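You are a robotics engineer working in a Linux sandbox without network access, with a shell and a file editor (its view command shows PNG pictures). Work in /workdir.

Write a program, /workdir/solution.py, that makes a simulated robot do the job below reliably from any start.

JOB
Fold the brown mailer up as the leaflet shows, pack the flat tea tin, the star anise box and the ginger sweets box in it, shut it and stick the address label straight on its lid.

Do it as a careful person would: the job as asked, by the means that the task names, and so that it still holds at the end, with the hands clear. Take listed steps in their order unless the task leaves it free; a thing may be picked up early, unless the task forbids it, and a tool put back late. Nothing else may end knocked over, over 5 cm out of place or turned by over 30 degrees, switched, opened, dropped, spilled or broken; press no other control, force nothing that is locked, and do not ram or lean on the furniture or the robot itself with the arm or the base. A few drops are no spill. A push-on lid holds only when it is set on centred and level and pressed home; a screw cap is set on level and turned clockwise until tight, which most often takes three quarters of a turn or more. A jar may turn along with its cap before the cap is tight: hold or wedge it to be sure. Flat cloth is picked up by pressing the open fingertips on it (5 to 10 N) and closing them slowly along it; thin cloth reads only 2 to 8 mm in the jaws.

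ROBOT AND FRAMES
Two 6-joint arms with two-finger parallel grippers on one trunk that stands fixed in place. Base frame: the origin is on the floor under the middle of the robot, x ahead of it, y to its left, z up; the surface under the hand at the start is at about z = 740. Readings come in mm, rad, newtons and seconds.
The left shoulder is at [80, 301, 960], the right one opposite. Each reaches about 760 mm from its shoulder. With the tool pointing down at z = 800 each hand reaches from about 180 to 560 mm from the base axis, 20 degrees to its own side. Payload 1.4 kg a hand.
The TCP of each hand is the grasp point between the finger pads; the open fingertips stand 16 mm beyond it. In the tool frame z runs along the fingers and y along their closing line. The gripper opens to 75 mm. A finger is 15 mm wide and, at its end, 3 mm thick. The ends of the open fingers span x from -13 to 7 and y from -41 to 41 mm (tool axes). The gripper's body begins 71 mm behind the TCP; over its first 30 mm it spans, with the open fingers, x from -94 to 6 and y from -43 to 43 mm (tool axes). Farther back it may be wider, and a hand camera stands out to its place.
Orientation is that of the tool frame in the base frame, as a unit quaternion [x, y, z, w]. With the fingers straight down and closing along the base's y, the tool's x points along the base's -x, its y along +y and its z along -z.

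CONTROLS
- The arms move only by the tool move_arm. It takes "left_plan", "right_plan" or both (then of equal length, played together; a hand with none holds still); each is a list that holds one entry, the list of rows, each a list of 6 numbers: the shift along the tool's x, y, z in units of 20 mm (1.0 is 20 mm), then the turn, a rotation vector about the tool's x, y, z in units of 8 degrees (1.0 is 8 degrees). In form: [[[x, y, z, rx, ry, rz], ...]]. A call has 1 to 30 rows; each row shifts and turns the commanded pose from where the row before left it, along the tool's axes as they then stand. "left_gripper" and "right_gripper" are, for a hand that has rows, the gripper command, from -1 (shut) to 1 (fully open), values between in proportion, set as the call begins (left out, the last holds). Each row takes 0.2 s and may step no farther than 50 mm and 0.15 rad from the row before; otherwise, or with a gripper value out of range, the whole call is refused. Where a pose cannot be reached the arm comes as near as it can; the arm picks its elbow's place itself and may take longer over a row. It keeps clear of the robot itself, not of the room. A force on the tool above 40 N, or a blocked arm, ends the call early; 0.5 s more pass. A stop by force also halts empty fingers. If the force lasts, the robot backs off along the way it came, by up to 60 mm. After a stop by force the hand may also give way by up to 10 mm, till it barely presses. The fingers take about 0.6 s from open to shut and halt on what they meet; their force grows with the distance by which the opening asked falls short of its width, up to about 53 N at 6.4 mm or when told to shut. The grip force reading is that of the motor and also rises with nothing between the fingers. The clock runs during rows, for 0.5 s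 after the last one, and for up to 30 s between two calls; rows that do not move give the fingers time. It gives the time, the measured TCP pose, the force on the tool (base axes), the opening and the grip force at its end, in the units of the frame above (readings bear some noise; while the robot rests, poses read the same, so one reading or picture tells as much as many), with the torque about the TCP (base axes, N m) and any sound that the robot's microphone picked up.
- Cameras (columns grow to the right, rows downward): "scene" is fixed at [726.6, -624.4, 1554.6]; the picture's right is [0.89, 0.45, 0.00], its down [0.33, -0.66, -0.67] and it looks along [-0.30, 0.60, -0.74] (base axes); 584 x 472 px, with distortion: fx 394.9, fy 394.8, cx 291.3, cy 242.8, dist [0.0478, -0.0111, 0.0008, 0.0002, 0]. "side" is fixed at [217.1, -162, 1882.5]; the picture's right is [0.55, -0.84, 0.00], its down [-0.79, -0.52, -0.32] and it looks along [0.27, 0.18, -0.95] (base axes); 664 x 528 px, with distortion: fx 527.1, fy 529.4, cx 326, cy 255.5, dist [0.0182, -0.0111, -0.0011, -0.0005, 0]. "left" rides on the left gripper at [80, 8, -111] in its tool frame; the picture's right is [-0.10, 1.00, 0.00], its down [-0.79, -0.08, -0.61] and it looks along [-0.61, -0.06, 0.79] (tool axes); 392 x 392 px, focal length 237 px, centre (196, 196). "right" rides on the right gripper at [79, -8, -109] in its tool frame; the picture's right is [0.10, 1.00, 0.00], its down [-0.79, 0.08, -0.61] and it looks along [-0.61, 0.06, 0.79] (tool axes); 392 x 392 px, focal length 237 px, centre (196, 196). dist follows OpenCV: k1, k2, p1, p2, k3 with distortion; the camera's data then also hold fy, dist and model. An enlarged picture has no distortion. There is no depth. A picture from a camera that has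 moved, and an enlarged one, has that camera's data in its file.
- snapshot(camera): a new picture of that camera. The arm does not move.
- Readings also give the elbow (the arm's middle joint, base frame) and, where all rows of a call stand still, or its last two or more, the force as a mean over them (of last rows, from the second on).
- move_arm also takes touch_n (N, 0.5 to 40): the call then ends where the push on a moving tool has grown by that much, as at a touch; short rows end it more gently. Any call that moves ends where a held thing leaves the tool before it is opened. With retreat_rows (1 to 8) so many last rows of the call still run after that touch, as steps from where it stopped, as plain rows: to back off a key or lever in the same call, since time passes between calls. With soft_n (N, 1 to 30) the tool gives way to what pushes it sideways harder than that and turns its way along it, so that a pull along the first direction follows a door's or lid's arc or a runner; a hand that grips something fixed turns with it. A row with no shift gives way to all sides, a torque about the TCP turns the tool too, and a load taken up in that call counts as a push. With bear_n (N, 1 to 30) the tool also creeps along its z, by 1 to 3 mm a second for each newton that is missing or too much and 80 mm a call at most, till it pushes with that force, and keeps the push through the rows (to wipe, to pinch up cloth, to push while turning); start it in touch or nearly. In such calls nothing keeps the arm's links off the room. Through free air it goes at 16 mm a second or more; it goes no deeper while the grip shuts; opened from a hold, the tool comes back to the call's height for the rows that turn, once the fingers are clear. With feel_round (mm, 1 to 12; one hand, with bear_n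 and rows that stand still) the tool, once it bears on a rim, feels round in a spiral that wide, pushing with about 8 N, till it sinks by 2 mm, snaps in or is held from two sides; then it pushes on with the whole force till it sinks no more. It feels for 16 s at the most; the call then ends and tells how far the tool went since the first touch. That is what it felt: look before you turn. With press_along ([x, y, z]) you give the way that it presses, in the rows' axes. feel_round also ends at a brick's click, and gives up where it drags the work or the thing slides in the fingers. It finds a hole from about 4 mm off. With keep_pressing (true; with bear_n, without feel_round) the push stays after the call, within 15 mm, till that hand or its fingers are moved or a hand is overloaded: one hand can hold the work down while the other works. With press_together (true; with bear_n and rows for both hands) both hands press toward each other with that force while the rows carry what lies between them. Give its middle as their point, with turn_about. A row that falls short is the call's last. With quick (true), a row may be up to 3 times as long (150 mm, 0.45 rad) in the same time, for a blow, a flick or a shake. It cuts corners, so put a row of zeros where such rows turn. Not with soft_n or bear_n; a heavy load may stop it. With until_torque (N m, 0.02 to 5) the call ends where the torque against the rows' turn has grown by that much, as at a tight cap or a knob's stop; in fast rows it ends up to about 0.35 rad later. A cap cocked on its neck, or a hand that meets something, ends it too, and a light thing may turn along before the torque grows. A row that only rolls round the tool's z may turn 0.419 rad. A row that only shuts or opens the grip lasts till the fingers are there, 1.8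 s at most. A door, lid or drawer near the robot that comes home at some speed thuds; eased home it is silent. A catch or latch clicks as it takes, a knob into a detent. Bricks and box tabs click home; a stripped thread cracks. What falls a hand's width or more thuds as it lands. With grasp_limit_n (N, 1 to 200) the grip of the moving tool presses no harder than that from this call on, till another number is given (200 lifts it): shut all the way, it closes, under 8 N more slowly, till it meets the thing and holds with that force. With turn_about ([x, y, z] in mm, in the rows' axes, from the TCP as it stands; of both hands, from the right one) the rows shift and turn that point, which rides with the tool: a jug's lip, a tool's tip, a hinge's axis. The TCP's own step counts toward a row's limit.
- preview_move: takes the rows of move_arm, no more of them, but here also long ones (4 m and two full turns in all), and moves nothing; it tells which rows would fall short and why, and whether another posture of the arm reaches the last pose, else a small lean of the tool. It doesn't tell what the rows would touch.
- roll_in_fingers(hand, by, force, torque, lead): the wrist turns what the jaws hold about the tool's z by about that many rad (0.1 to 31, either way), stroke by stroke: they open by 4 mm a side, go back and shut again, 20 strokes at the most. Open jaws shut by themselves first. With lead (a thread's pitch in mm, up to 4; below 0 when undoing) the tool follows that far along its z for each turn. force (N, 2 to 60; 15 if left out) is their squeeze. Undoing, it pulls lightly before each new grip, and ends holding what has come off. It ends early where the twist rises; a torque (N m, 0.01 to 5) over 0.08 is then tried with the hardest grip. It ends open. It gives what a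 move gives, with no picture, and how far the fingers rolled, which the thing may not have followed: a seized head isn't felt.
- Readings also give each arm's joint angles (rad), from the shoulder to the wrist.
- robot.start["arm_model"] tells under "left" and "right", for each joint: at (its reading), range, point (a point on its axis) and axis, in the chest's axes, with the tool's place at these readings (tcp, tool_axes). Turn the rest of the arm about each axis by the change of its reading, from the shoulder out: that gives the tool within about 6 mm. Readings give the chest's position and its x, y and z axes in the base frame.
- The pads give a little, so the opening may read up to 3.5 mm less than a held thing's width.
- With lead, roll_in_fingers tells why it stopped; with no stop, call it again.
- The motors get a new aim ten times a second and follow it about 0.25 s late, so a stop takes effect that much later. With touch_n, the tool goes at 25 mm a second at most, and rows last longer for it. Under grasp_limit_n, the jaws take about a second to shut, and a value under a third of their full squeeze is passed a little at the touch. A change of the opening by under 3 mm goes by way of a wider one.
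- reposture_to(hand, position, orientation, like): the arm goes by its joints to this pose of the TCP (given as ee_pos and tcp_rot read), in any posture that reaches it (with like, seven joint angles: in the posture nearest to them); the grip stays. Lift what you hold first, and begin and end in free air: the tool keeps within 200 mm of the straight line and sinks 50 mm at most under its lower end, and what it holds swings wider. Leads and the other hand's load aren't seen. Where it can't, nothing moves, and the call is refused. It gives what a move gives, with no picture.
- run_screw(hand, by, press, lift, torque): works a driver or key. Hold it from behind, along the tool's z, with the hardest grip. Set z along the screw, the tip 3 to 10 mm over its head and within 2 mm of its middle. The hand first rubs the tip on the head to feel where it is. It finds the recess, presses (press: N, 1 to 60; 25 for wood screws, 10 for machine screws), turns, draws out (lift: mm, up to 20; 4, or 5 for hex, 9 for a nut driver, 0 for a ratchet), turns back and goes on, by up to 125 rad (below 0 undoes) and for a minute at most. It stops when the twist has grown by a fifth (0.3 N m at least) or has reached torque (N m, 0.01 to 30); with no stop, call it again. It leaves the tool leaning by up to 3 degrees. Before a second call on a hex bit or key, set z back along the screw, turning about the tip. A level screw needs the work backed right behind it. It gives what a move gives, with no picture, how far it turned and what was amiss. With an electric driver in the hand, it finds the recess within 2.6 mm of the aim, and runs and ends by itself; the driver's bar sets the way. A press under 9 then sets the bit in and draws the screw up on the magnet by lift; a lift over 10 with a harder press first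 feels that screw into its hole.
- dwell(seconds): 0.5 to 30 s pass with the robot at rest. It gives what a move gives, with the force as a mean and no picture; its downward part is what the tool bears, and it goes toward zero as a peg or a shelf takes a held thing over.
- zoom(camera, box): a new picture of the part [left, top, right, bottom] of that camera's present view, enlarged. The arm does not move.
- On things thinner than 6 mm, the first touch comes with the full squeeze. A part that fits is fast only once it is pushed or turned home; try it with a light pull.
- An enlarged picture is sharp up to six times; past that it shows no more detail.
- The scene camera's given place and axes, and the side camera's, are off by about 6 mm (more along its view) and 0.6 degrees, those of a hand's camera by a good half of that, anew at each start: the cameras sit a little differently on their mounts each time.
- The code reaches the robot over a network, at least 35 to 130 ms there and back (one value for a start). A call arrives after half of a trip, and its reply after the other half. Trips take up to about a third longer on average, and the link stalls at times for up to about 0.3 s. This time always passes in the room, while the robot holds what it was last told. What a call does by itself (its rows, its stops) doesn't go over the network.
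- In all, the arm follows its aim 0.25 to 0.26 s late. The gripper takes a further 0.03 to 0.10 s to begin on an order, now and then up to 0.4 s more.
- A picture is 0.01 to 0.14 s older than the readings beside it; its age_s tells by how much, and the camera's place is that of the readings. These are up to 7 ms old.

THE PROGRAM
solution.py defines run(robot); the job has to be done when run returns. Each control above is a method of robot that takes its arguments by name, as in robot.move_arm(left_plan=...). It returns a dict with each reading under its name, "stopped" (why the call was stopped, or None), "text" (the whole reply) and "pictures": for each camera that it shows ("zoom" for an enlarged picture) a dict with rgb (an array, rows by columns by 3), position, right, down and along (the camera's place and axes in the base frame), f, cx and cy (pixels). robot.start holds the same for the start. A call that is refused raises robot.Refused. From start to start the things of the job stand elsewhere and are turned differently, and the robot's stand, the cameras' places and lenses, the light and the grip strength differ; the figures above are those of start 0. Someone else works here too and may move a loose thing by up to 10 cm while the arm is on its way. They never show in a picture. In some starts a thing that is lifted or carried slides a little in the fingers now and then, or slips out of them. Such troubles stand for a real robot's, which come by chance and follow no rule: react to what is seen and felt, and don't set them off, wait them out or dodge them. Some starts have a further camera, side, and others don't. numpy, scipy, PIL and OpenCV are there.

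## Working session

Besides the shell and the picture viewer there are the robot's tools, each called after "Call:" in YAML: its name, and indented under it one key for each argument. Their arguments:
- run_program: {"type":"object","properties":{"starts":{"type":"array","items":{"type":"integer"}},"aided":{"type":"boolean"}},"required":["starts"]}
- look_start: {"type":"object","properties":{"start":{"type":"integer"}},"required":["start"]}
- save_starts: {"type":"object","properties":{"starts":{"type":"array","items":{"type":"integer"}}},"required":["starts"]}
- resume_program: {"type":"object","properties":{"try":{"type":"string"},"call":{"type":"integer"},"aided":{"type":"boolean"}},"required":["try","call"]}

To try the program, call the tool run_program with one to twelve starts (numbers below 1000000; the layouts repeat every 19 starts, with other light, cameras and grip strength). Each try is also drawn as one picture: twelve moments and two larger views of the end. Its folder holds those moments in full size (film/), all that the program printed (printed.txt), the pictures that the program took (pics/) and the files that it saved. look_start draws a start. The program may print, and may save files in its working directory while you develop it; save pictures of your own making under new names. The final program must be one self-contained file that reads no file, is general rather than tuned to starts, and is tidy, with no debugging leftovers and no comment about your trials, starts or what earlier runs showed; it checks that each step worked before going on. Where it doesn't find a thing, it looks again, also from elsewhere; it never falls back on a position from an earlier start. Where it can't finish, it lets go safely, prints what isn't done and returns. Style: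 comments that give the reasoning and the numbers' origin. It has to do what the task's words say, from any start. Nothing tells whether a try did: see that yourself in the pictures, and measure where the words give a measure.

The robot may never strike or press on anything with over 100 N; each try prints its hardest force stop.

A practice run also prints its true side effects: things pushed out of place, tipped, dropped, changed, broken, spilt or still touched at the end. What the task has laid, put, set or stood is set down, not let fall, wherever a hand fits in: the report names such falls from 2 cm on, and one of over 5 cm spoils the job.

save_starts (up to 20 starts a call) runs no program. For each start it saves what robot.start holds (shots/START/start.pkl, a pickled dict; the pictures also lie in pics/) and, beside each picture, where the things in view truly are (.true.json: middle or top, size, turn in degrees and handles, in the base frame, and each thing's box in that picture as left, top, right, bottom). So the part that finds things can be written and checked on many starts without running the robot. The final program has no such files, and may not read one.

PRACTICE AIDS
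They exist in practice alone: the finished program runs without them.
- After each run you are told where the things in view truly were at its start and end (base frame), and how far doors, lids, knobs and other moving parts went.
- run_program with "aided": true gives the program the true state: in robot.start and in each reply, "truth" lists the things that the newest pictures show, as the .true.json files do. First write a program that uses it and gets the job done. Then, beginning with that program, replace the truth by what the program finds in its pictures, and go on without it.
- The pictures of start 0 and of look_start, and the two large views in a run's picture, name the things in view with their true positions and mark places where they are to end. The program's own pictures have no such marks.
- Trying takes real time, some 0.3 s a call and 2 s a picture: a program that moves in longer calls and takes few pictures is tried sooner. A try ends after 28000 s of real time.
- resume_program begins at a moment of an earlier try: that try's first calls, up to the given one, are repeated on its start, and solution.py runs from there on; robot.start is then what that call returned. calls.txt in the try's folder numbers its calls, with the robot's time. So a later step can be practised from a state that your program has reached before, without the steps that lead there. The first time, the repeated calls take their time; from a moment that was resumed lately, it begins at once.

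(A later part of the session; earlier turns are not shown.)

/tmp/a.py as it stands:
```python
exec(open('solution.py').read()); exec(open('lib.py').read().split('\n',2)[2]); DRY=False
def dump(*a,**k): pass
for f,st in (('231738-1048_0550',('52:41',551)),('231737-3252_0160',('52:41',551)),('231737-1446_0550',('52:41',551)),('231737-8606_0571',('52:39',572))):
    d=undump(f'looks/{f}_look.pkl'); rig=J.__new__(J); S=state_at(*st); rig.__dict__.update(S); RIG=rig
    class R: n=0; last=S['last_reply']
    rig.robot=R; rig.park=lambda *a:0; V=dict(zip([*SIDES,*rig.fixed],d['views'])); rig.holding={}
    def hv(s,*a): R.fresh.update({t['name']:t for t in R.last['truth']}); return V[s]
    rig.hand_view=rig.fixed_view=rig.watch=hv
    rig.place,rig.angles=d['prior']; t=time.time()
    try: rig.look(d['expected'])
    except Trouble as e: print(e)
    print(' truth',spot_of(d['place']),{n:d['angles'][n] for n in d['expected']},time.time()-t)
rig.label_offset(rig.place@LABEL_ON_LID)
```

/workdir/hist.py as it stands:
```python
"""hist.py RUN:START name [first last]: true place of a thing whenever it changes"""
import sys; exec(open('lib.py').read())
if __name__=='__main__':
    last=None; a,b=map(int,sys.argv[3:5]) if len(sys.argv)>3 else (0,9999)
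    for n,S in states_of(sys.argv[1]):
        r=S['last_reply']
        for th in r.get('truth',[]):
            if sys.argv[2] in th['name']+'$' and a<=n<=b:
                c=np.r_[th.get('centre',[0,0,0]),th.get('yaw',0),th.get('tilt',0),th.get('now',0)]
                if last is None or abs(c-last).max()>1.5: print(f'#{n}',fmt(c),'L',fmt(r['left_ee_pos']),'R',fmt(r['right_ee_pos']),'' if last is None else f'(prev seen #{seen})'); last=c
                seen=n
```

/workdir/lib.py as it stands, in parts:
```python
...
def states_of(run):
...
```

```bash
cd /workdir && cat src/40_arm.py src/50_rig.py src/55_sight.py
```

```text
# ---------------------------------------------------------------- where a hand truly is

TIP = np.array([2.0, 0.0, 16.0])
# N m per rad, from how far each joint trails its aim under a known force.
JOINT_STIFFNESS = np.array([300.0, 400.0, 250.0, 22.0, 18.0, 10.0])


def gravity_torques(T, points, axes):
    """The torque (N m) of the arm's own weight at each joint, from rough masses of its links."""
    masses = np.array([0.0, 1.5, 1.0, 0.5, 0.4, 0.55])[:, None]
    p = np.moveaxis(points, -2, 0)
    centres = np.stack([p[0], (p[1] + p[2]) / 2, (p[2] + p[3]) / 2, 0.3 * p[3] + 0.7 * p[4] + 50 * axes[..., 4, :],
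                        p[4], T[..., :3, :] @ (-44, 0, -95, 1)], -2)
    beyond = np.triu(np.ones((6, 6)))
    levers = beyond @ (masses * centres) - (beyond @ masses) * points
    return 9.81e-3 * (levers[..., 0] * axes[..., 1] - levers[..., 1] * axes[..., 0])


def pressing(side, T, force):
    """The pose to aim at so that the soft joints leave the tool at T and its tip pushes with this force."""
    q = joints_for(side, T)[0]
    there, points, axes = linkage(side, q)
    torques = np.sum(axes * np.cross(apply(T, TIP) - points, force), 1) / 1000
    return linkage(side, q + torques / JOINT_STIFFNESS)[0] @ inverse(there) @ T


class Arm:
    """One arm: the pose that it was last told, and a model of how its true pose differs from its readings."""

    # The model's terms with their usual size and spread: zero errors of the joints, their give per N m,
    # their play, shift and tilt of the arm's base, shift and turn of the camera on its mount.
    USUAL = np.r_[np.zeros(6), np.radians([0, .02, .02, .25, .25, 0, 0, 0, 0, .15, .08, 0]), np.zeros(11)]
    SPREAD = np.r_[np.radians([1.5, 1.2, 1.2, 2.5, 2.5, 2.5, 0, .05, .08, .25, .25, 0, 0, .03, .03, .15, .1, 0]),
                   10, 10, 6, np.radians([1.2, 1.5]), 3, 3, 4, np.radians([.4, .4, .4])]
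    # What play is left over from one picture to the next, mostly at the two joints that gravity doesn't load.
    PLAY = np.radians([.07, .02, .02, .05, .08, .15])

    def __init__(self, side, reply):
        self.side = side
        self.forget()
        self.take(reply)
        # The rows of a move are steps from the last commanded pose, which is not told and so has to be tracked.
        self.aim, self.astray = self.read, True
        self.mount = inverse(self.read) @ View(reply["pictures"][side]).given if side in reply.get("pictures", {}) else None

    def forget(self):
        self.terms, self.sightings = self.USUAL.copy(), []

    def take(self, reply):
        self.read = pose(reply[self.side + "_ee_pos"], Rotation.from_quat(reply[self.side + "_tcp_rot"]).as_matrix())
        self.opening = reply[self.side + "_opening"]
        self.force = np.array(reply[self.side + "_force"])

    def base(self, terms):
        foot = ARM_BASE[self.side] + SHOULDER_Z * Z
        return pose(foot) @ twist(np.r_[terms[18:23], 0]) @ pose(-foot)

    def joint_errors(self, q, terms):
        load = gravity_torques(*linkage(self.side, q))
        return terms[:6] + terms[6:12] * load + terms[12:18] * np.tanh(load / 0.05)

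    def true_of(self, read, terms=None):
        terms = self.terms if terms is None else terms
        q = joints_for(self.side, read)[0]
        # The last factor restores what the linkage can't, for a pose just out of its reach.
        return (self.base(terms) @ linkage(self.side, q + self.joint_errors(q + terms[:6], terms))[0]
                @ np.linalg.inv(linkage(self.side, q)[0]) @ read)

    def joints(self, T):
        """The joint readings that put the tool truly at T, and the least room (degrees) that they leave."""
        q, room = joints_for(self.side, inverse(self.base(self.terms)) @ T)
        q = q - self.joint_errors(q, self.terms)
        return q, np.minimum(room, np.degrees(np.minimum(q - JOINT_LOW, JOINT_HIGH - q).min(-1)))

    def read_of(self, T):
        """The pose to command for the true pose T, drawn in where it would straighten the elbow or pass a joint's range."""
        q = self.joints(T)[0]
        q = q + max(ELBOW_CRANK + 0.15 - q[2], 0) * np.array([0, -0.5, 1, -0.5, 0, 0])
        return linkage(self.side, np.clip(q, JOINT_LOW, JOINT_HIGH))[0]

    @property
    def pose(self):
        return self.true_of(self.read)

    @property
    def goal(self):
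        return self.true_of(self.aim)

    def camera(self, read=None, terms=None):
        terms = self.terms if terms is None else terms
        return self.true_of(self.read if read is None else read, terms) @ self.mount @ twist(terms[23:])

    def learn(self, camera, information):
        """Refit the model, given one more true pose of the camera."""
        _, points, axes = linkage(self.side, joints_for(self.side, self.read)[0])
        play = np.c_[np.cross(axes, camera[:3, 3] - points) @ camera[:3, :3], axes @ camera[:3, :3]].T * self.PLAY
        noise = np.linalg.inv(information) + play @ play.T + np.diag([.1, .1, .1, 3e-4, 3e-4, 3e-4]) ** 2
        self.sightings.append((self.read, inverse(camera), np.linalg.inv(np.linalg.cholesky(noise))))
        reads, seen, weights = map(np.array, zip(*self.sightings))

        def misfit(x):
            D = seen @ self.camera(reads, self.USUAL + self.SPREAD * x)
            offs = np.c_[D[:, :3, 3], Rotation.from_matrix(D[:, :3, :3]).as_rotvec()]
            return np.r_[(weights @ offs[..., None]).ravel(), x]

        first = (self.terms - self.USUAL) / np.maximum(self.SPREAD, 1e-12)
        fit = least_squares(misfit, first, loss="soft_l1", f_scale=2.5, max_nfev=12)
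        self.terms = self.USUAL + self.SPREAD * fit.x
        return np.sqrt(np.mean(fit.fun[:-len(first)] ** 2))


# ---------------------------------------------------------------- moving

class Trouble(Exception):
    """A step did not come off."""


SIDES = ("left", "right")
OTHER = {"left": "right", "right": "left"}
SIGN = {"left": -1, "right": 1}


def hand(tip, pointing, edge, opening=0.0, finger=0):
    """The tool pose with the fingertips (or finger +1 or -1 alone) at tip, and the fingers' straight edge toward edge."""
    z = unit(pointing)
    x = unit(edge - z * np.dot(edge, z))
    axes = np.c_[x, np.cross(z, x), z]
    return pose(np.asarray(tip, float) - axes @ (TIP + finger * opening / 2 * Y), axes)


class Rig:
    """Both arms, moved in true poses."""

    def __init__(self, robot):
        self.robot = robot
        self.arms = {side: Arm(side, robot.start) for side in SIDES}
        self.random = np.random.default_rng(0)
        self.heard = ""
        self.holding, self.farthest, self.locked, self.carrying = {}, {}, {}, None
        # What is known of the room: the mailer's place and crease angles, and the poses of the other things.
        self.place, self.angles, self.things, self.label_waits = None, {}, {}, True

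    def loose_things(self):
        found = {name: obstacle(name, T) for name, T in self.things.items()}
        if "feeder" in found and self.label_waits:
            found["label"] = obstacle("label", self.things["feeder"])
        return found

    def obstacles(self, side, place=None, angles=None, alone=False):
        found, other = {**FURNITURE, **self.loose_things()}, self.arms[OTHER[side]]
        if not alone:
            found["arm"] = Balls(*arm_balls(other.side, other.pose, other.opening))
        if self.place is not None:
            found.update(panel_prisms(self.place if place is None else place, angles or self.angles))
        return found

    def call(self, control, **arguments):
        reply = getattr(self.robot, control)(**arguments)
        for arm in self.arms.values():
            arm.take(reply)
        self.heard += reply["text"]
        return reply

    def move(self, paths, step=20.0, swing=7.0, openings=None, **options):
        """Take each hand in paths through its true poses, all in step. Tells whether they ran to the end."""
        paths = {side: [self.arms[side].goal] + list(path) for side, path in paths.items()}
        aims = {side: [] for side in paths}
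        for k in range(1, max(map(len, paths.values()))):
            legs = {side: (path[min(k, len(path)) - 1], path[min(k, len(path) - 1)]) for side, path in paths.items()}
            n = int(np.ceil(max(max(np.divide(gap(*leg), (step, swing))) for leg in legs.values()) + 1e-6))
            for side, leg in legs.items():
                aims[side] += [self.arms[side].read_of(blend(*leg, (i + 1) / n)) for i in range(n)]
        for first in range(0, len(aims[side]), 30):
            arguments = dict(options)
            for side in paths:
                poses = [self.arms[side].aim] + aims[side][first:first + 30]
                steps = [inverse(A) @ B for A, B in zip(poses, poses[1:])]
                arguments[side + "_plan"] = [[np.r_[D[:3, 3] / 20, np.degrees(rotvec(D)) / 8].tolist() for D in steps]]
                if side in (openings or {}):
                    arguments[side + "_gripper"] = float(np.clip(openings[side] / 37.5 - 1, -1, 1))
            reply = self.call("move_arm", **arguments)
            cut_short = bool(reply["stopped"]) or "out of reach" in reply["text"]
            for side in paths:
                self.arms[side].aim = self.arms[side].read if cut_short else aims[side][first:first + 30][-1]
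                self.arms[side].astray |= "out of reach" in reply["text"]
            if reply["stopped"] and len(paths) == 1:
                # A stop also makes the other hand's measured pose its commanded one, so its hold has to be renewed.
                other = self.arms[OTHER[side]]
                goal, other.aim = other.goal, other.read
                if other.side in self.holding and f"({other.side} hand)" not in reply["text"]:
                    self.go(other.side, goal)
            if cut_short:
                return False
        return True

    def go(self, side, *poses, opening=None, **options):
        return self.move({side: poses}, openings=None if opening is None else {side: opening}, **options)

    def set_opening(self, side, opening, **options):
        self.go(side, self.arms[side].goal, opening=opening, **options)

    def route(self, side, start, end, opening, margin=12.0):
        """Tool poses that lead from start to end clear of all obstacles; None if none is found.

        It tries the straight way in joint angles, then grows a tree from either end (RRT-connect).
        """
        arm, obstacles = self.arms[side], self.obstacles(side)
        base = arm.base(arm.terms)

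        def tool(q):
            return base @ linkage(side, q)[0]

        ends = [joints_for(side, inverse(base) @ T)[0] for T in (start, end)]
        low = np.minimum.reduce([JOINT_LOW + 0.07 + [0, 0, 0.45, 0, 0, 0], *ends])
        high = np.maximum.reduce([JOINT_HIGH - 0.07, *ends])
        # About how far the hand goes for one rad of each joint.
        lever = np.array([400, 400, 350, 230, 170, 90])
        # An end may lie nearer to things than the margin; the way has to draw clear from there.
        at_ends = np.minimum(clearance(arm, tool(np.array(ends)), opening, obstacles), margin) - 0.5

        def free(a, b):
            q = np.linspace(a, b, int(np.linalg.norm((b - a) * lever) / 8) + 2)
            needed = (at_ends + 0.12 * np.linalg.norm((q[:, None] - ends) * lever, axis=2)).min(1)
            return (clearance(arm, tool(q), opening, obstacles) >= np.minimum(needed, margin)).all()

        way = ends if free(*ends) else None
        trees = [([q], [None]) for q in ends]
        for k in range(2500):
            if way:
                break
            middle = ends[0] + self.random.uniform() * (ends[1] - ends[0])
            sample = np.clip(middle + self.random.normal(0, [.25, .3, .35, .45, .45, .5]) - [0, .2, 0, 0, 0, 0], low, high)
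            nodes, parents = trees[k % 2]
            near = int(np.argmin(np.linalg.norm((np.array(nodes) - sample) * lever, axis=1)))
            stride = self.random.uniform(20, 140) / np.linalg.norm((sample - nodes[near]) * lever)
            q = nodes[near] + (sample - nodes[near]) * min(1.0, stride)
            if not free(nodes[near], q):
                continue
            nodes.append(q)
            parents.append(near)
            far = int(np.argmin(np.linalg.norm((np.array(trees[1 - k % 2][0]) - q) * lever, axis=1)))
            if free(q, trees[1 - k % 2][0][far]):
                halves = []
                for (nodes, parents), i in zip(trees, (far, -1) if k % 2 else (-1, far)):
                    halves.append([])
                    while i is not None:
                        halves[-1].append(nodes[i])
                        i = parents[i]
                way = halves[0][::-1] + halves[1]
        if not way:
            return None

        def spaced(way):
            return [way[0]] + [q for a, b in zip(way, way[1:])
                               for q in np.linspace(a, b, int(np.linalg.norm((b - a) * lever) / 32) + 2)[1:]]

        for _ in range(2 * (len(way) > 2)):
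            dense, way = spaced(way)[::-1], [way[-1]]
            while len(dense) > 1:
                reach = next((i for i in range(len(dense) - 1, 1, -1) if free(dense[0], dense[i])), 1)
                way.append(dense[reach])
                dense = dense[reach:]
        return [tool(q) for q in spaced(way)[1:]]

    def travel(self, side, end, opening=None, margin=12.0):
        arm = self.arms[side]
        if arm.joints(end)[1] < 0:
            raise Trouble(f"the {side} hand can't reach {end[:3, 3].round()}")
        for _ in range(3):
            way = self.route(side, arm.goal, end, max(arm.opening, opening or 0), margin)
            if way is None:
                margin /= 2
            elif self.go(side, *way, opening=opening, step=42.0, swing=8.2):
                break
        else:
            raise Trouble(f"the {side} hand found no way to {end[:3, 3].round()}")
        if arm.astray or gap(arm.read, arm.aim)[0] > 6:
            note("resync", side)
            self.call("reposture_to", hand=side, position=arm.aim[:3, 3].tolist(),
                      orientation=Rotation.from_matrix(arm.aim[:3, :3]).as_quat().tolist())
            arm.astray = False

    def let_go(self, side):
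        """Undo a hold, which is noted as the opening that frees it and the shifts that lead away from it."""
        if side in self.holding:
            T, (opening, shifts) = self.arms[side].pose, self.holding.pop(side)
            if opening:
                self.go(side, T, opening=opening, grasp_limit_n=200)
            self.go(side, *pose(shifts) @ T, step=14)

    def bent(self, **angles):
        """A state of the mailer: its place and its crease angles."""
        return self.place, {**self.angles, **angles}

    def checked(self, side, costs, what):
        note("plan", side, what, np.round(costs, 1))
        if max(costs) > 30:
            raise Trouble(f"the {side} hand has no room to {what}")

    def best(self, side, ways, opening, what, touching=(), extra=0.0, states=None):
        """Of several ways (runs of poses, one for each state), the one with the most room."""
        ways = np.array(ways)
        states, openings = states or ways.shape[1] * [self.bent()], np.broadcast_to(opening, ways.shape[1])
        costs = np.array([strain(self.arms[side], ways[:, k], openings[k], self.obstacles(side, *state), touching)
                          for k, state in enumerate(states)])
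        best = np.argmin(costs.max(0) + costs.mean(0) + extra)
        note("path", ways[best], side, states, costs[:, best], openings[np.argmax(costs[:, best])])
        self.checked(side, costs[:, best], what)
        return list(ways[best])


# ---------------------------------------------------------------- looking round

# Where the mailer is folded, its front toward the robot: both wrists have the most room there.
WORK_PLACE = level_pose(412, 105, TABLE_Z, -81)
# Where it is packed and shut: turned a little farther, so that the left hand reaches over the open lid.
PACK_PLACE = level_pose(399, 105, TABLE_Z, -73)
# Where a free hand keeps its camera: near the body and high up, out of the other hand's way.
PERCH = {"left": np.array([215.0, 370.0, 1040.0]), "right": np.array([215.0, -170.0, 1040.0])}
# The part of the table that is searched for each thing, and the turns that it may have.
HAUNTS = {"blank": ((260, -300), (640, 420)), "feeder": ((220, -560), (680, -80), (-180, 0)),
          "leaflet": ((500, -620), (860, -60), (-135, -45)), **{name: ((200, -60), (830, 700)) for name in GOODS}}
TABLE_GRID = np.array([(x, y, TABLE_Z) for x in range(150, 1100, 10) for y in range(-800, 1000, 10)])
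CARD_RGB = np.array([160.0, 128.0, 90.0])


class Scout(Rig):
    def __init__(self, robot):
        super().__init__(robot)
        # For each fixed camera a first view, whose pose is put right later; for each camera the gains that undo its cast.
        self.fixed = {name: View(picture) for name, picture in robot.start.get("pictures", {}).items() if name in ("scene", "side")}
        self.gains = {}
        self.table_seen = np.zeros((0, 3))

    def masked(self, view):
        for side, arm in self.arms.items():
            view.hide(*arm_balls(side, arm.pose, arm.opening))
        return view

    def hand_view(self, side):
        view = View(self.robot.snapshot(camera=side)["pictures"][side], self.gains.get(side, 1.0))
        view.camera = self.arms[side].camera()
        return self.masked(view)

    def fixed_view(self, name, middle=None, radius=300.0):
        """A fixed camera's whole picture, or the part round a point enlarged."""
        first = self.fixed[name]
        size = first.size
        half = size if middle is None else first.K[0, 0] * radius / np.linalg.norm(middle - first.camera[:3, 3]) * size / size[0]
        if half[0] > 0.45 * size[0]:
            picture = self.robot.snapshot(camera=name)["pictures"][name]
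        else:
            at = np.clip(first.project(middle), half + 1, size - half - 1)
            picture = self.robot.zoom(camera=name, box=np.r_[at - half, at + half].tolist())["pictures"]["zoom"]
        view = View(picture, self.gains.get(name, 1.0))
        view.camera = first.camera @ inverse(first.given) @ view.given
        return self.masked(view)

    def aim_camera(self, side, target, spot=None):
        """Bring a hand's camera to about this spot, with the target just clear of the shut fingers in its picture."""
        arm, spot = self.arms[side], PERCH[side] if spot is None else spot
        shifts = np.array([(x, y, z) for x in (-40, 0, 40, 80) for y in (-90, -45, 0, 45, 90) for z in (-50, 0, 50)])
        poses = []
        for camera in spot + shifts:
            ahead = unit(target - camera)
            T = hand((0, 0, 0), ahead, -toward(heading(ahead))) @ turn(Y, 19)
            poses.append([pose(camera - (T @ arm.mount)[:3, 3]) @ T])
        T, = self.best(side, poses, 0, "look", extra=np.sum((shifts / 130) ** 2, 1))
        if not within(T, arm.goal, 15, 4) or arm.opening > 3:
            self.travel(side, T, opening=0)

    def watch(self, side, target, spot=None):
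        self.aim_camera(side, target, spot)
        return self.hand_view(side)

    def park(self, *sides):
        for side in sides:
            self.let_go(side)
            self.aim_camera(side, apply(WORK_PLACE if self.place is None else self.place, (0, 35, 45)))

    def look(self, expected={}, lying="floor", busy=None):
        """Bring the mailer's place and angles up to date. The last step should have left the expected angles."""
        guess = spot_of(self.place @ folded(self.angles)[lying])
        self.angles = {**self.angles, **expected}
        self.place = laid(guess, self.angles, lying)
        free = [side for side in SIDES if side not in (*self.holding, busy)]
        self.park(*free)
        views = [self.hand_view(side) for side in free]
        views += [self.fixed_view(name, apply(self.place, (0, 50, 60)), 290) for name in self.fixed if name in self.gains]
        for attempt in range(4):
            if attempt > 1:
                views += [self.watch(side, self.place[:3, 3], PERCH[side] + (0, 300 * attempt - 750, 60)) for side in free]
            spot, angles, share = track(views, guess, self.angles, lying, expected, attempt > 0)
            note("tracked", views, spot, angles, share, lying, expected, guess)
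            if share > 0.42:
                self.place, self.angles = laid(spot, angles, lying), {**angles, **self.locked}
                return
        raise Trouble("the mailer is lost from sight")

    def balance(self, name, view):
        spots = apply(self.place, [(*spot, CARD) for spot in PRESS_SPOTS])
        pixels = view.project(spots)[None]
        on_card = view.tones_at(pixels)[1] > 0.3
        if on_card.sum() > 20:
            self.gains[name] = self.gains.get(name, 1.0) * CARD_RGB / np.percentile(view.sample(pixels)[on_card], 70, axis=0)

    def find_blank(self):
        """Find the flat blank, and correct the fixed cameras by it. All later poses are reckoned from this place."""
        for attempt in range(3):
            views = [self.fixed_view(name) for name in self.fixed]
            views += [self.hand_view(side) for side in SIDES if attempt == 2]
            self.place, shares = LOOKS["blank"].seek(views, *HAUNTS["blank"])
            note("blank", shares * 100)
            if shares.max() > 0.25:
                break
            self.place = None
            for side, s in SIGN.items():
                self.aim_camera(side, WORK_PLACE[:3, 3], PERCH[side] - (1 - attempt) * s * 200 * Y)
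        else:
            raise Trouble("the flat mailer is not to be seen")
        self.angles = dict.fromkeys(list(PANELS)[1:], 0.0)
        for name, first in self.fixed.items():
            view = self.fixed_view(name, apply(self.place, 80 * Y))
            fit = camera_from_blank(view, inverse(self.blank_in(view)) @ view.camera, (10, 5, 3, 2))
            if fit:
                view.camera = self.place @ fit[0]
                first.camera = view.camera @ inverse(view.given) @ first.given
                self.balance(name, view)
                note("fixed", name, np.array(gap(first.camera, first.given)))

    def blank_in(self, view):
        """Where a camera that is some degrees off sees the blank."""
        spot, yaw = self.place[:2, 3], heading(self.place[:3, 0])
        return LOOKS["blank"].seek([view], spot - 88, spot + 88, (yaw - 14, yaw + 15))[0]

    def calibrate(self, side, low, high, count):
        """Learn the arm's errors from pictures of the flat blank, taken in postures that differ as much as may be."""
        arm, place, known = self.arms[side], self.place, len(self.arms[side].sightings)
        edge = apply(place, BLANK_EDGE[0][::4])
        poses = pose(self.random.uniform(low, high, (12000, 3)), self.random.choice(STANCES[STANCES[:, 2, 2] < -0.3], 12000))

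        def shows_blank(T):
            # The lower half of the picture is filled by the gripper.
            local = apply(inverse(T @ arm.mount), edge)
            slopes = local[:, :2] / np.maximum(local[:, 2:], 1)
            slopes = slopes[(abs(slopes - (0, -0.38)) < (0.76, 0.39)).all(1)]
            return len(slopes) >= 33 and np.linalg.eigvalsh(np.cov(slopes.T))[0] >= 0.175 ** 2

        poses = np.array([T for T in poses[joints_for(side, poses)[1] > 8] if shows_blank(T)]).reshape(-1, 4, 4)[:800]
        stations = poses[clearance(arm, poses, 75, self.obstacles(side)) > 28][:200]
        if len(stations) < count:
            raise Trouble(f"the {side} hand can't get a view of the blank")
        postures = joints_for(side, stations)[0] * [2.5, 1.5, 1, 1, 1.5, 1]
        chosen = [int(np.argmax(stations[:, 2, 3]))]
        while len(chosen) < count + 4:
            chosen.append(int(np.argmax(np.linalg.norm(postures[:, None] - postures[chosen], axis=2).min(1))))
        order, rest = chosen[:1], chosen[1:count]
        while rest:
            order.append(min(rest, key=lambda i: abs(postures[i] - postures[order[-1]]).max()))
            rest.remove(order[-1])
        for i in order + chosen[count:]:
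            way = self.route(side, arm.goal, stations[i], 75, margin=25)
            if way is None or not self.go(side, *way, way[-1], opening=75, step=42.0, swing=8.2):
                continue
            view = self.hand_view(side)
            seen_at = self.blank_in(view) if len(arm.sightings) < 5 else place
            fit = camera_from_blank(view, inverse(seen_at) @ view.camera, (18, 12, 6, 3, 2))
            if fit:
                view.camera = place @ fit[0]
                note("learn", side, gap(view.camera, arm.camera()), arm.learn(view.camera, fit[1]))
                if side not in self.gains:
                    self.balance(side, view)
            if len(arm.sightings) == known + count:
                return
        raise Trouble(f"the {side} hand's camera can't make out the blank")

    def centre_frame(self):
        """The fixed cameras misplace the blank by up to 30 mm, so both arms seem shifted by as much. Shift all back."""
        shift = np.mean([arm.terms[18:20] for arm in self.arms.values()], 0)
        back = pose((*-shift, 0))
        for arm in self.arms.values():
            arm.terms[18:20] -= shift
        for view in self.fixed.values():
            view.camera = back @ view.camera
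        self.place, self.table_seen = back @ self.place, apply(back, self.table_seen)
        self.things = {name: back @ T for name, T in self.things.items()}

    def survey(self, side, names):
        """Find these things on one hand's half of the table, from more and more places till all are seen."""
        s, missing = -SIGN[side], list(names)
        views = [self.fixed_view(name) for name in self.fixed if name in self.gains]
        for y, near, far in ((320, (370, 390), (620, 300)), (150, (340, 260), (600, 140)), (480, (360, 560), (600, 520))):
            views += [self.watch(side, np.array([x, s * aim, TABLE_Z]), np.array([190, s * y, 1080])) for x, aim in (near, far)]
            for name in list(missing):
                T, shares = LOOKS[name].seek(views, *HAUNTS[name])
                note("found", name, T, shares)
                if shares.max() > (0.17 if name == "leaflet" else 0.4):
                    self.things[name] = T
                    missing.remove(name)
            for view in views[-2:]:
                light, warmth, _ = view.tones_at(view.project(TABLE_GRID).reshape(95, -1, 2))
                blue = ndimage.binary_opening((warmth < -0.03) & (light > 4.2), np.ones((5, 5)))
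                self.table_seen = np.r_[self.table_seen, TABLE_GRID[blue.ravel()]]
            note("views", "survey", views)
            if not missing:
                return
        if missing != ["leaflet"]:
            raise Trouble("not to be seen: the " + ", the ".join(missing))

    def on_table(self, points):
        """The table top is convex, so it covers the hull of all that was seen of it."""
        return Prism(np.eye(4), self.table_seen[:, :2], 0, 2000).distance(points) < 0
```

```bash
cd /workdir && python3 hist.py 60:82 'brown mailer$' 575 607; sed -n '575,610p' runs/060_start82/calls.txt | cut -c1-220
```

```text
#575 384,104,741,-71,0,0 L 289,268,990 R 439,-434,837 
#583 370,135,741,-62,0,0 L 289,268,990 R 380,64,894 (prev seen #579)
#589 366,134,741,-62,0,0 L 390,81,825 R 362,58,826 (prev seen #588)
#594 365,142,741,-60,0,0 L 414,69,828 R 283,-65,991 (prev seen #593)
#595 359,152,741,-60,0,0 L 390,78,827 R 283,-65,991 (prev seen #594)
#596 357,158,741,-60,0,0 L 360,94,825 R 283,-65,992 (prev seen #595)
575 1305.5 s move_arm
576 1306.4 s move_arm
577 1307.2 s move_arm
578 1308.4 s move_arm
579 1312.0 s move_arm
580 1312.1 s snapshot
581 1312.1 s zoom
582 1312.2 s zoom
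583 1319.9 s move_arm
584 1323.7 s move_arm
585 1323.8 s snapshot
586 1324.6 s move_arm
587 1328.2 s move_arm
588 1330.8 s move_arm
589 1335.2 s move_arm
590 1336.5 s move_arm
591 1338.6 s move_arm
592 1342.4 s move_arm
593 1343.4 s move_arm
594 1350.0 s move_arm
595 1356.6 s move_arm
596 1363.1 s move_arm
597 1368.3 s move_arm
598 1369.7 s move_arm
599 1373.5 s move_arm
600 1373.5 s snapshot
601 1373.6 s snapshot
602 1373.6 s zoom
603 1373.7 s zoom
604 1382.2 s move_arm
605 1382.3 s snapshot
606 1385.6 s move_arm
607 1386.6 s dwell
```

```bash
cd /workdir && ls runs/060_start82/pics | tail -22; ls runs/060_start82/film; cat lib.py; cat exp/dev.py exp/a.py
```

```text
627_zoom.json
627_zoom.png
631_right.json
631_right.png
638_left.json
638_left.png
639_zoom.json
639_zoom.png
640_zoom.json
640_zoom.png
643_left.json
643_left.png
659_left.json
659_left.png
660_right.json
660_right.png
661_zoom.json
661_zoom.png
662_zoom.json
662_zoom.png
664_left.json
664_left.png
00_0s.png
01_45s.png
02_77s.png
03_141s.png
04_203s.png
05_325s.png
06_464s.png
07_680s.png
08_808s.png
09_1000s.png
10_1171s.png
11_1387s.png
import glob
exec(''.join(open(f).read() for f in sorted(glob.glob('/workdir/src/[0-8]*.py'))+['/workdir/exp/dev.py']))
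def state_at(run,c):
    r,s=run.split(':'); run=glob.glob(f'/workdir/runs/{int(r):03d}_start{s}')[0]
    t=[float(l.split()[1]) for l in open(run+'/calls.txt') if l.split()[0]==str(c)][0]
    fs=[f for f in glob.glob('/workdir/state/*.pkl') if abs(float(os.path.basename(f).split('_')[0])-t)<0.45 and pickle.load(open(f,'rb'))[0]==int(c)]
    return thaw(pickle.load(open(max(fs,key=os.path.getmtime),'rb'))[1])
def picture(f):
    import json
    d=json.load(open(f[:-4]+'.json')); d['rgb']=cv2.imread(f)[...,::-1]; return d
def rig_at(run,c):
    global RIG
    s=state_at(run,c); K=type('K',(Aided,Job),{}); r=K.__new__(K); r.__dict__.update(s); RIG=r; return r
def pics_of(run):
    r,s=run.split(':'); d=glob.glob(f'/workdir/runs/{int(r):03d}_start{s}')[0]
    C=[int(l.split()[0]) for l in open(d+'/calls.txt') if l.split()[-1] in('snapshot','zoom')]
    F=[f for f in sorted(glob.glob(d+'/pics/*.png')) if '/000_' not in f]; return dict(zip(C[::-1],F[::-1]))
class Pic:
    def __init__(s,f): s.f=f
    def snapshot(s,camera): return {'pictures':{camera:picture(s.f)}}
def states_of(run):
    r,s=run.split(':'); d=glob.glob(f'/workdir/runs/{int(r):03d}_start{s}')[0]; tag=next(l for l in open(d+'/log.txt') if l.startswith('tag')).split()[-1]
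    try: idx=pickle.load(open('/workdir/state.idx','rb'))
    except Exception: idx={}
    new=[f for f in glob.glob('/workdir/state/*.pkl') if f not in idx]
    for f in new: n,S=pickle.load(open(f,'rb')); idx[f]=(S.get('tag'),n)
    if new: pickle.dump(idx,open('/workdir/state.idx','wb'))
    for n,f in sorted((n,f) for f,(t,n) in idx.items() if t==tag and os.path.exists(f)): yield n,pickle.load(open(f,'rb'))[1]

# ======== development harness
import sys,traceback,pickle,time,os,glob,io,itertools
np.set_printoptions(suppress=True,precision=1,linewidth=200)
NAMES={'front wall':'front','back wall':'back','lid':'lid','tuck flap':'flap'}
for s_ in('left','right'): NAMES.update({s_+' outer wall':s_+' wall',s_+' wall top':s_+' rim',s_+' inner wall':s_+' liner',s_+' lid wing':s_+' wing',s_+' front ear':s_+' front ear',s_+' back ear':s_+' back ear'})
DRY=False; VARIANT=0; RIG=None; QUIET={'scan'}; PEEK=set(); ANG={}
class Spy:
    """logs calls; keeps the last truth"""
    def __init__(s,robot): s._r=robot; s.start=robot.start; s.Refused=robot.Refused; s.last=robot.start; s.n=0; s.t=robot.start.get('time',0); s.hook=None; s.seen=[]; s.fresh={}; s.things={t['name']:t for t in robot.start.get('truth',[])}
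    def __getattr__(s,name):
        def f(**kw):
            if s.hook: s.hook()
            r=getattr(s._r,name)(**kw); s.n+=1
            s.seen=r.get('truth',[]); s.fresh.update({t['name']:t for t in s.seen if name in('snapshot','zoom')}); s.things.update({t['name']:t for t in s.seen})
            if 'left_ee_pos' in r and name not in('snapshot','zoom'):
                s.last=r; s.t=r['time']; ANG.update(truth(RIG)[1])
                ex=[l for l in r['text'].split('\n') if l and not l.startswith(('left_','right_','chest','time','stops so far')) and 'joints allow' not in l]
                if ex: print(f'  #{s.n}',' | '.join(ex).replace(' (the readings are from after the stop); the commanded pose is now the measured one','')[:200])
            return r
        return f
def truth(rig):
    ang={};B=None
    for t in rig.robot.last.get('truth',[]):
        if t['name']=='brown mailer': B=t
        elif t['name'][13:] in NAMES: ang[NAMES[t['name'][13:]]]=t['now']
    return B,ang
def thing(rig,name): return next((t for t in rig.robot.last.get('truth',[]) if name in t['name']),None)
def true_place(rig):
    t,ang=truth(rig); F=folded(ang)
    if t is None: return inverse(rig.offset)@rig.place
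    P=[(np.zeros(2),t['centre'][:2])]
    for u in rig.robot.last['truth']:
        n=NAMES.get(u['name'][13:])
        if n:
            p=PANELS[n][0]; ok=True
            while p!='floor': ok&=p in ang; p=PANELS[p][0]
            if ok: P.append((apply(F[n],(*PANELS[n][1],1.4))[:2]+(apply(F[n],[0,{'ear':94.3*(-1 if 'front' in n else 1),'ing':184.3}.get(n[-3:],0),0])-apply(F[n],[0,0,0]))[:2],u['pivot'][:2]))
    a=np.array([p[0] for p in P]);b=np.array([p[1] for p in P])
    r=least_squares(lambda x:np.r_[(apply(level_pose(x[0],x[1],0,x[2]),np.c_[a,0*a[:,0]])[:,:2]-b).ravel(),wrap(x[2]-t['yaw'])],[*t['centre'][:2],t['yaw']])
    return level_pose(r.x[0],r.x[1],740,r.x[2])
def short(n): return ''.join(w[0].upper() for w in n.split()[:-1])+n.split()[-1]
def fmt(v): return ','.join('%.0f'%x for x in v)
TOLD={}
def tell(rig,label='',side=None,full=False):
    if DRY or rig.place is None: return
    t,ang=truth(rig); s=f'#{rig.robot.n} {label}:'
    if t:
        b=f" box {fmt(t['centre'])} y{t['yaw']:.0f}"+(f" tilt{t['tilt']}" if t['tilt'] else '')
        if full or b.replace('742','741')!=TOLD.get('box'): s+=b
        TOLD['box']=b.replace('742','741')
    for n,a in sorted(ANG.items()):
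        if abs(a-(0 if full else TOLD.get(n,0)))>=1: s+=f' {short(n)}={a:.0f}'; TOLD[n]=a
    for h in ([side] if isinstance(side,str) else side or []):
        a=rig.arms[h]; B=inverse(rig.place)
        s+=f' |{h[0]} tip {fmt(apply(B@a.pose,TIP))} err {fmt(apply(B@a.pose,TIP)-apply(B@a.goal,TIP))} F {fmt(B[:3,:3]@a.force)}'+(f' op {a.opening}' if a.opening else '')
    print(s)
def stance(T):
    z=T[:3,2]; hd=heading(z); dip=np.degrees(np.arcsin(-z[2])); A=aimed((0,0,0),hd,dip)
    return '%.0f/%.0f/%.0f'%(hd,dip,np.degrees(np.arctan2(T[:3,0]@A[:3,1],T[:3,0]@A[:3,0])))
def note(label,*a):
    if label in PEEK and not DRY: peek(RIG)
    if label in QUIET: return
    if label=='path': print('   ',' '.join(k for k,_ in itertools.groupby(map(stance,a[0]))),*([] if max(a[3])<3 else ['WHY',why(a[1],a[0][np.argmax(a[3])],RIG.obstacles(a[1],*a[2][np.argmax(a[3])]),*a[4:])]))
    elif label=='tracked': tracked(RIG,*a)
    elif label=='views': dump(RIG,a[0],a[1])
    elif label=='learn': RIG.__dict__.setdefault('learnt',[]).append('%s%.0f/%.1f'%(a[0][0],*a[1]))
    elif label=='found':
        t=RIG.robot.things.get({'feeder':'address label','leaflet':'mailer leaflet'}.get(a[0],a[0])); T=inverse(RIG.offset)@a[1]; e=np.r_[(T@(LEAFLET_SHEET if a[0]=='leaflet' else np.eye(4)))[:2,3],heading(T[:3,0])]
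        if t: e-=[*t['centre'][:2],t['yaw']]; e[2]=wrap(e[2],LOOKS[a[0]].period)
        print('    found',a[0][:6],'err' if t else 'at',fmt(e),'sh',fmt(a[2]*100))
    elif label=='plan':
        if max(a[2])>1.5: print('   ',a[0][0],a[1],'cost max %.1f at %d, mean %.1f'%(max(a[2]),np.argmax(a[2]),np.mean(a[2])))
    elif len(a)==1 and isinstance(a[0],(str,tuple)) and (a[0] in SIDES or a[0]==SIDES): tell(RIG,label,a[0])
    else: print('   ',label,*a)
def zoom_at(rig,name,P,rad):
    v=rig.fixed[name]; u=v.project(P); w=v.K[0,0]*rad/np.linalg.norm(P-v.camera[:3,3]); W,H=v.size
    return rig.robot.zoom(camera=name,box=[float(np.clip(x,0,m)) for x,m in zip([u[0]-w*1.24,u[1]-w,u[0]+w*1.24,u[1]+w],[W,H,W,H])])
def peek(rig,p=(0,20,70),rad=200,cams=('scene',)):
    for c in cams: zoom_at(rig,c,apply(rig.place,p),rad)
def key(r): return '%.1f_%s_%s'%(r['time'],'_'.join('%.0f'%x for x in r['left_ee_pos']),'_'.join('%.0f'%x for x in r['right_ee_pos']))
def freeze(o):
    if isinstance(o,dict): return {k:freeze(v) for k,v in o.items()}
    if isinstance(o,(list,tuple)): return type(o)(map(freeze,o))
    if type(o).__name__ in('Arm','View','Prism'): return {'__c':type(o).__name__,**freeze({k:v for k,v in o.__dict__.items() if k not in('rgb','tones')})}
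    return o
def thaw(o):
    if isinstance(o,dict):
        d={k:thaw(v) for k,v in o.items()}
        if '__c' not in d: return d
        c=globals()[d.pop('__c')]; x=c.__new__(c); x.__dict__.update(d); return x
    if isinstance(o,(list,tuple)): return type(o)(map(thaw,o))
    return o
def begin(robot,cls):
    global RIG
    spy=Spy(robot); RIG=rig=cls(spy); rig.resumed=False; rig.tag=time.strftime('%d%H%M')+'-%04d'%(abs(int(np.sum(robot.start['pictures']['scene']['position'])*10))%10000 if 'scene' in robot.start.get('pictures',{}) else 0)
    if robot.start.get('time',1)>0:
        r=robot.start; want=np.r_[r['time']*3,r['left_ee_pos'],r['right_ee_pos']]
        fs=glob.glob('/workdir/state/%d.*.pkl'%(r['time']-.45))+glob.glob('/workdir/state/%d.*.pkl'%(r['time']+.45))
        fs=sorted(fs or glob.glob('/workdir/state/*.pkl'),key=os.path.getmtime)[::-1]
        d=[np.abs(np.array([float(x) for x in os.path.basename(f)[:-4].split('_')])*[3,1,1,1,1,1,1]-want).max() for f in fs]
        n,st=pickle.load(open(fs[int(np.argmin(d))],'rb')); spy.n=n
        if min(d)>1: print('resumed at call',n,'time',r['time'],'mismatch %.1f'%min(d))
        st=thaw(st); ANG.update(st.pop('ANG')); TOLD.update(ANG); st.pop('last_reply'); rig.__dict__.update(st); rig.resumed=True
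    done=set()
    def hook(force=False):
        k=key(spy.last)
        if DRY or spy.last is robot.start or (k in done and not force): return
        done.add(k)
        st=freeze({k:v for k,v in rig.__dict__.items() if k not in('robot','heard')})
        st['last_reply']={k:v for k,v in spy.last.items() if k!='text'}; st['ANG']=ANG; pickle.dump((spy.n,st),open(f'/workdir/state/{k}.pkl','wb'))
    spy.hook=hook
    return rig
def mark(rig,label='mark'):
    rig.call('dwell',seconds=0.5); rig.robot.hook(); tell(rig,'== '+label+' t=%.0f'%rig.robot.t,full=label=='end')
def aimed(tip,hd,dip,roll=0): return hand(tip,toward(hd,-dip),toward(hd,90-dip))@turn(Z,roll,TIP)
LOOKN=[0]
def dump(rig,kind,views,**more):
    if DRY: return
    os.makedirs('/workdir/looks',exist_ok=True)
    vs=[{'K':v.K,'camera':v.camera,'given':v.given,'png':cv2.imencode('.png',np.clip(v.rgb*.8,0,255).astype(np.uint8))[1],'mask':np.packbits(np.isnan(v.tones[...,0]))} for v in views]
    pickle.dump({'views':vs,'table':rig.table_seen,'things':rig.things,**more},open(f'/workdir/looks/{rig.tag}_{rig.robot.n:04d}_{kind}.pkl','wb'))
def undump(f):
    d=pickle.load(open(f,'rb')); V=[]
    for s in d['views']:
        v=View.__new__(View); v.K,v.camera,v.given=s['K'],s['camera'],s['given']; v.rgb=cv2.imdecode(s['png'],1).astype(np.float32)/.8
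        v.size=np.array(v.rgb.shape[1::-1]); v.tones=tones(cv2.GaussianBlur(v.rgb,(0,0),.7)); v.tones[np.unpackbits(s['mask'])[:v.rgb.size//3].reshape(v.rgb.shape[:2])>0]=np.nan; V.append(v)
    d['views']=V; return d
class Aided:
    offset=np.eye(4)
    def find_blank(self):
        super().find_blank()
        if 'brown mailer' not in self.robot.things: return
        self.robot.last['truth']=list(self.robot.things.values())
        self.offset=self.place@inverse(true_place(self)); print('offset',fmt((self.place-true_place(self))[:2,3]),'%.1f'%heading(self.offset[:3,0]))
    def centre_frame(self):
        P=self.place; super().centre_frame(); self.offset=self.place@inverse(P)@self.offset; print('centred',fmt((self.place-P)[:2,3]),'offset',fmt((self.place-inverse(self.offset)@self.place)[:2,3]))
    def pinch(self,side): return super().pinch(side) or DRY
    def look(self,expected={},lying='floor',busy=None):
        if DRY:
            flat=self.place@folded(self.angles)[lying]; self.angles={**self.angles,**expected}; self.place=laid(spot_of(flat),self.angles,lying)
            return self.park(*[h for h in SIDES if h not in (*self.holding,busy)])
        self.robot.fresh={}; self.who=sys._getframe(1).f_code.co_name
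        super().look(expected,lying,busy)
def tracked(rig,views,spot,angles,share,lying,expected,guess):
    s=f'#{rig.robot.n} look {rig.who[:6]}: {fmt(spot)} sh {share*100:.0f}'; r=rig.robot; ang={}; P=None
    if 'brown mailer' in r.fresh:
        r.last['truth']=list({**{t['name']:t for t in r.last['truth']},**r.fresh}.values()); t,ang=truth(rig); ANG.update(ang); TOLD.update(ang); P=rig.offset@true_place(rig)
        e=spot_of(inverse(P)@laid(spot,{},'floor'))
        if abs(e).max()>1.5 and lying=='floor': s+=' ERR '+fmt(e)
        if t['tilt']: s+=f" tilt{t['tilt']}"
    for n,a in angles.items():
        off=n in ang and abs(ang[n]-a)>4
        if n in expected or abs(a-rig.angles[n])>4 or (off and abs(ang[n]-a)>7): s+=f' {short(n)}={a:.0f}'+(f'/{ang[n]:.0f}' if off else '')
    print(s); dump(rig,'look',views,prior=(laid(guess,{},'floor'),{**rig.angles,**expected}),expected=expected,place=laid(spot,{},'floor') if P is None else P,angles={**angles,**ang},fresh=list(ang),tilt=0,holding=[],who=rig.who,lying=lying)
def why(side,T,obstacles,opening=0):
    m,r=arm_balls(side,T,opening); s=f'{stance(T)} room {RIG.arms[side].joints(T)[1]:.0f} q {fmt(np.degrees(RIG.arms[side].joints(T)[0]))} own {own_clearance(side,RIG.arms[side].joints(T)[0]):.0f}'
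    for n,o in obstacles.items():
        c=o.distance(m)-r; i=np.argmin(np.where(c<0,c,c/ELBOW_ROOM))
        if c[i]<0.5*ELBOW_ROOM[i]: s+=f' | {n} {c[i]:.0f}@'+(fmt(HAND_BALLS[i,[0,2]]) if i<len(HAND_BALLS) else f'arm{i-len(HAND_BALLS)}')
    return s
class J(Aided,Job): pass
STEPS='get_bearings lay_out raise_walls turn_ears_in fold_left fold_right pack_goods shut stick_label'.split()
TAIL=4
def run(robot):
    if DRY: return go(robot)
    out=sys.stdout; sys.stdout=open('log.txt','w',buffering=1); t0=time.time()
    try: go(robot)
    except Exception: print(traceback.format_exc()[-900:])
    sys.stdout=out; L=open('log.txt').read().split('\n'); print('\n'.join(L[:1]+L[1:][-TAIL:]),'real %.0f cpu %.0f'%(time.time()-t0,time.process_time()))
def go(robot,first=None,last='stick_label'):
    rig=begin(robot,J); QUIET.update(['under','path','lag','pry','push','up','set','lid','drawn','fixed'])
    print('tag',rig.tag)
    for s in STEPS[STEPS.index(first or getattr(rig,'next',STEPS[0])):STEPS.index(last)+1]:
        try: getattr(rig,s)()
        except Trouble as e: print('TROUBLE',s,e,[f.name for f in traceback.extract_tb(e.__traceback__)][2:]); break
        rig.next=(STEPS+[None])[STEPS.index(s)+1]; mark(rig,s)
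    mark(rig,'end')
```

```bash
cd /workdir && python3 -c "
import cv2,numpy as np
d='runs/060_start82/pics/'
I=[cv2.resize(cv2.imread(d+f),(500,500)) for f in ['638_left.png','643_left.png','664_left.png']]
cv2.imwrite('/tmp/v.png',np.hstack(I))"; cat > /tmp/q.py <<'E'
exec(open('/workdir/lib.py').read())
import json
for n,S in states_of('60:82'):
    if 578<=n<=590:
        r=S['last_reply']; print(n,r['time'],r['right_ee_pos'],r['right_force'],r['left_ee_pos'],r['left_force'],[ (t['name'][:12],t['centre'],t['yaw']) for t in r.get('truth',[]) if t['name'] in('brown mailer','address label')])
E
python3 /tmp/q.py
```

```text
578 1308.4 [435.7, -436.8, 844.9] [0.9, 1.4, 1.3] [289.0, 268.5, 990.3] [0.0, -0.7, -0.2] [('brown mailer', [384.0, 104.0, 741.0], -71.0), ('address labe', [459.0, -406.0, 825.0], -59.0)]
579 1312.0 [454.4, -425.4, 917.3] [0.3, -1.0, -1.5] [289.0, 268.5, 990.3] [0.4, 0.1, -0.1] [('brown mailer', [384.0, 104.0, 741.0], -71.0), ('address labe', [469.0, -402.0, 876.0], -60.0)]
583 1319.9 [380.4, 64.3, 894.3] [4.1, 3.1, -1.2] [289.0, 268.5, 990.3] [0.3, -1.3, 0.4] [('brown mailer', [370.0, 135.0, 741.0], -62.0), ('address labe', [401.0, 87.0, 865.0], -71.0)]
584 1323.7 [380.2, 64.3, 894.1] [1.6, 1.5, -0.5] [390.2, 94.3, 958.9] [-5.1, 2.3, -1.6] [('brown mailer', [370.0, 135.0, 741.0], -62.0), ('address labe', [402.0, 87.0, 865.0], -71.0)]
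586 1324.6 [383.8, 65.5, 896.5] [-4.4, -2.9, 1.8] [390.1, 94.1, 958.9] [-3.0, 2.9, -1.7] [('brown mailer', [370.0, 135.0, 741.0], -62.0), ('address labe', [405.0, 89.0, 868.0], -71.0)]
587 1328.2 [365.3, 58.8, 831.1] [0.0, 1.5, 2.3] [390.2, 94.1, 959.0] [-2.4, 2.0, -1.0] [('brown mailer', [370.0, 135.0, 741.0], -62.0), ('address labe', [397.0, 84.0, 823.0], -71.0)]
588 1330.8 [365.0, 58.9, 830.6] [-0.6, -0.3, 1.6] [419.7, 91.5, 847.9] [-7.5, 3.9, -0.2] [('brown mailer', [370.0, 135.0, 741.0], -62.0), ('address labe', [397.0, 84.0, 823.0], -71.0)]
589 1335.2 [362.1, 57.5, 826.4] [0.8, -0.8, 0.7] [390.1, 81.4, 825.3] [6.4, -1.0, 15.0] [('brown mailer', [366.0, 134.0, 741.0], -62.0), ('address labe', [392.0, 82.0, 819.0], -71.0)]
590 1336.5 [361.2, 57.2, 827.7] [1.3, 1.2, -0.9] [389.8, 81.3, 825.2] [4.9, -0.3, 14.5] [('brown mailer', [366.0, 134.0, 741.0], -62.0), ('address labe', [391.0, 82.0, 818.0], -71.0)]
```

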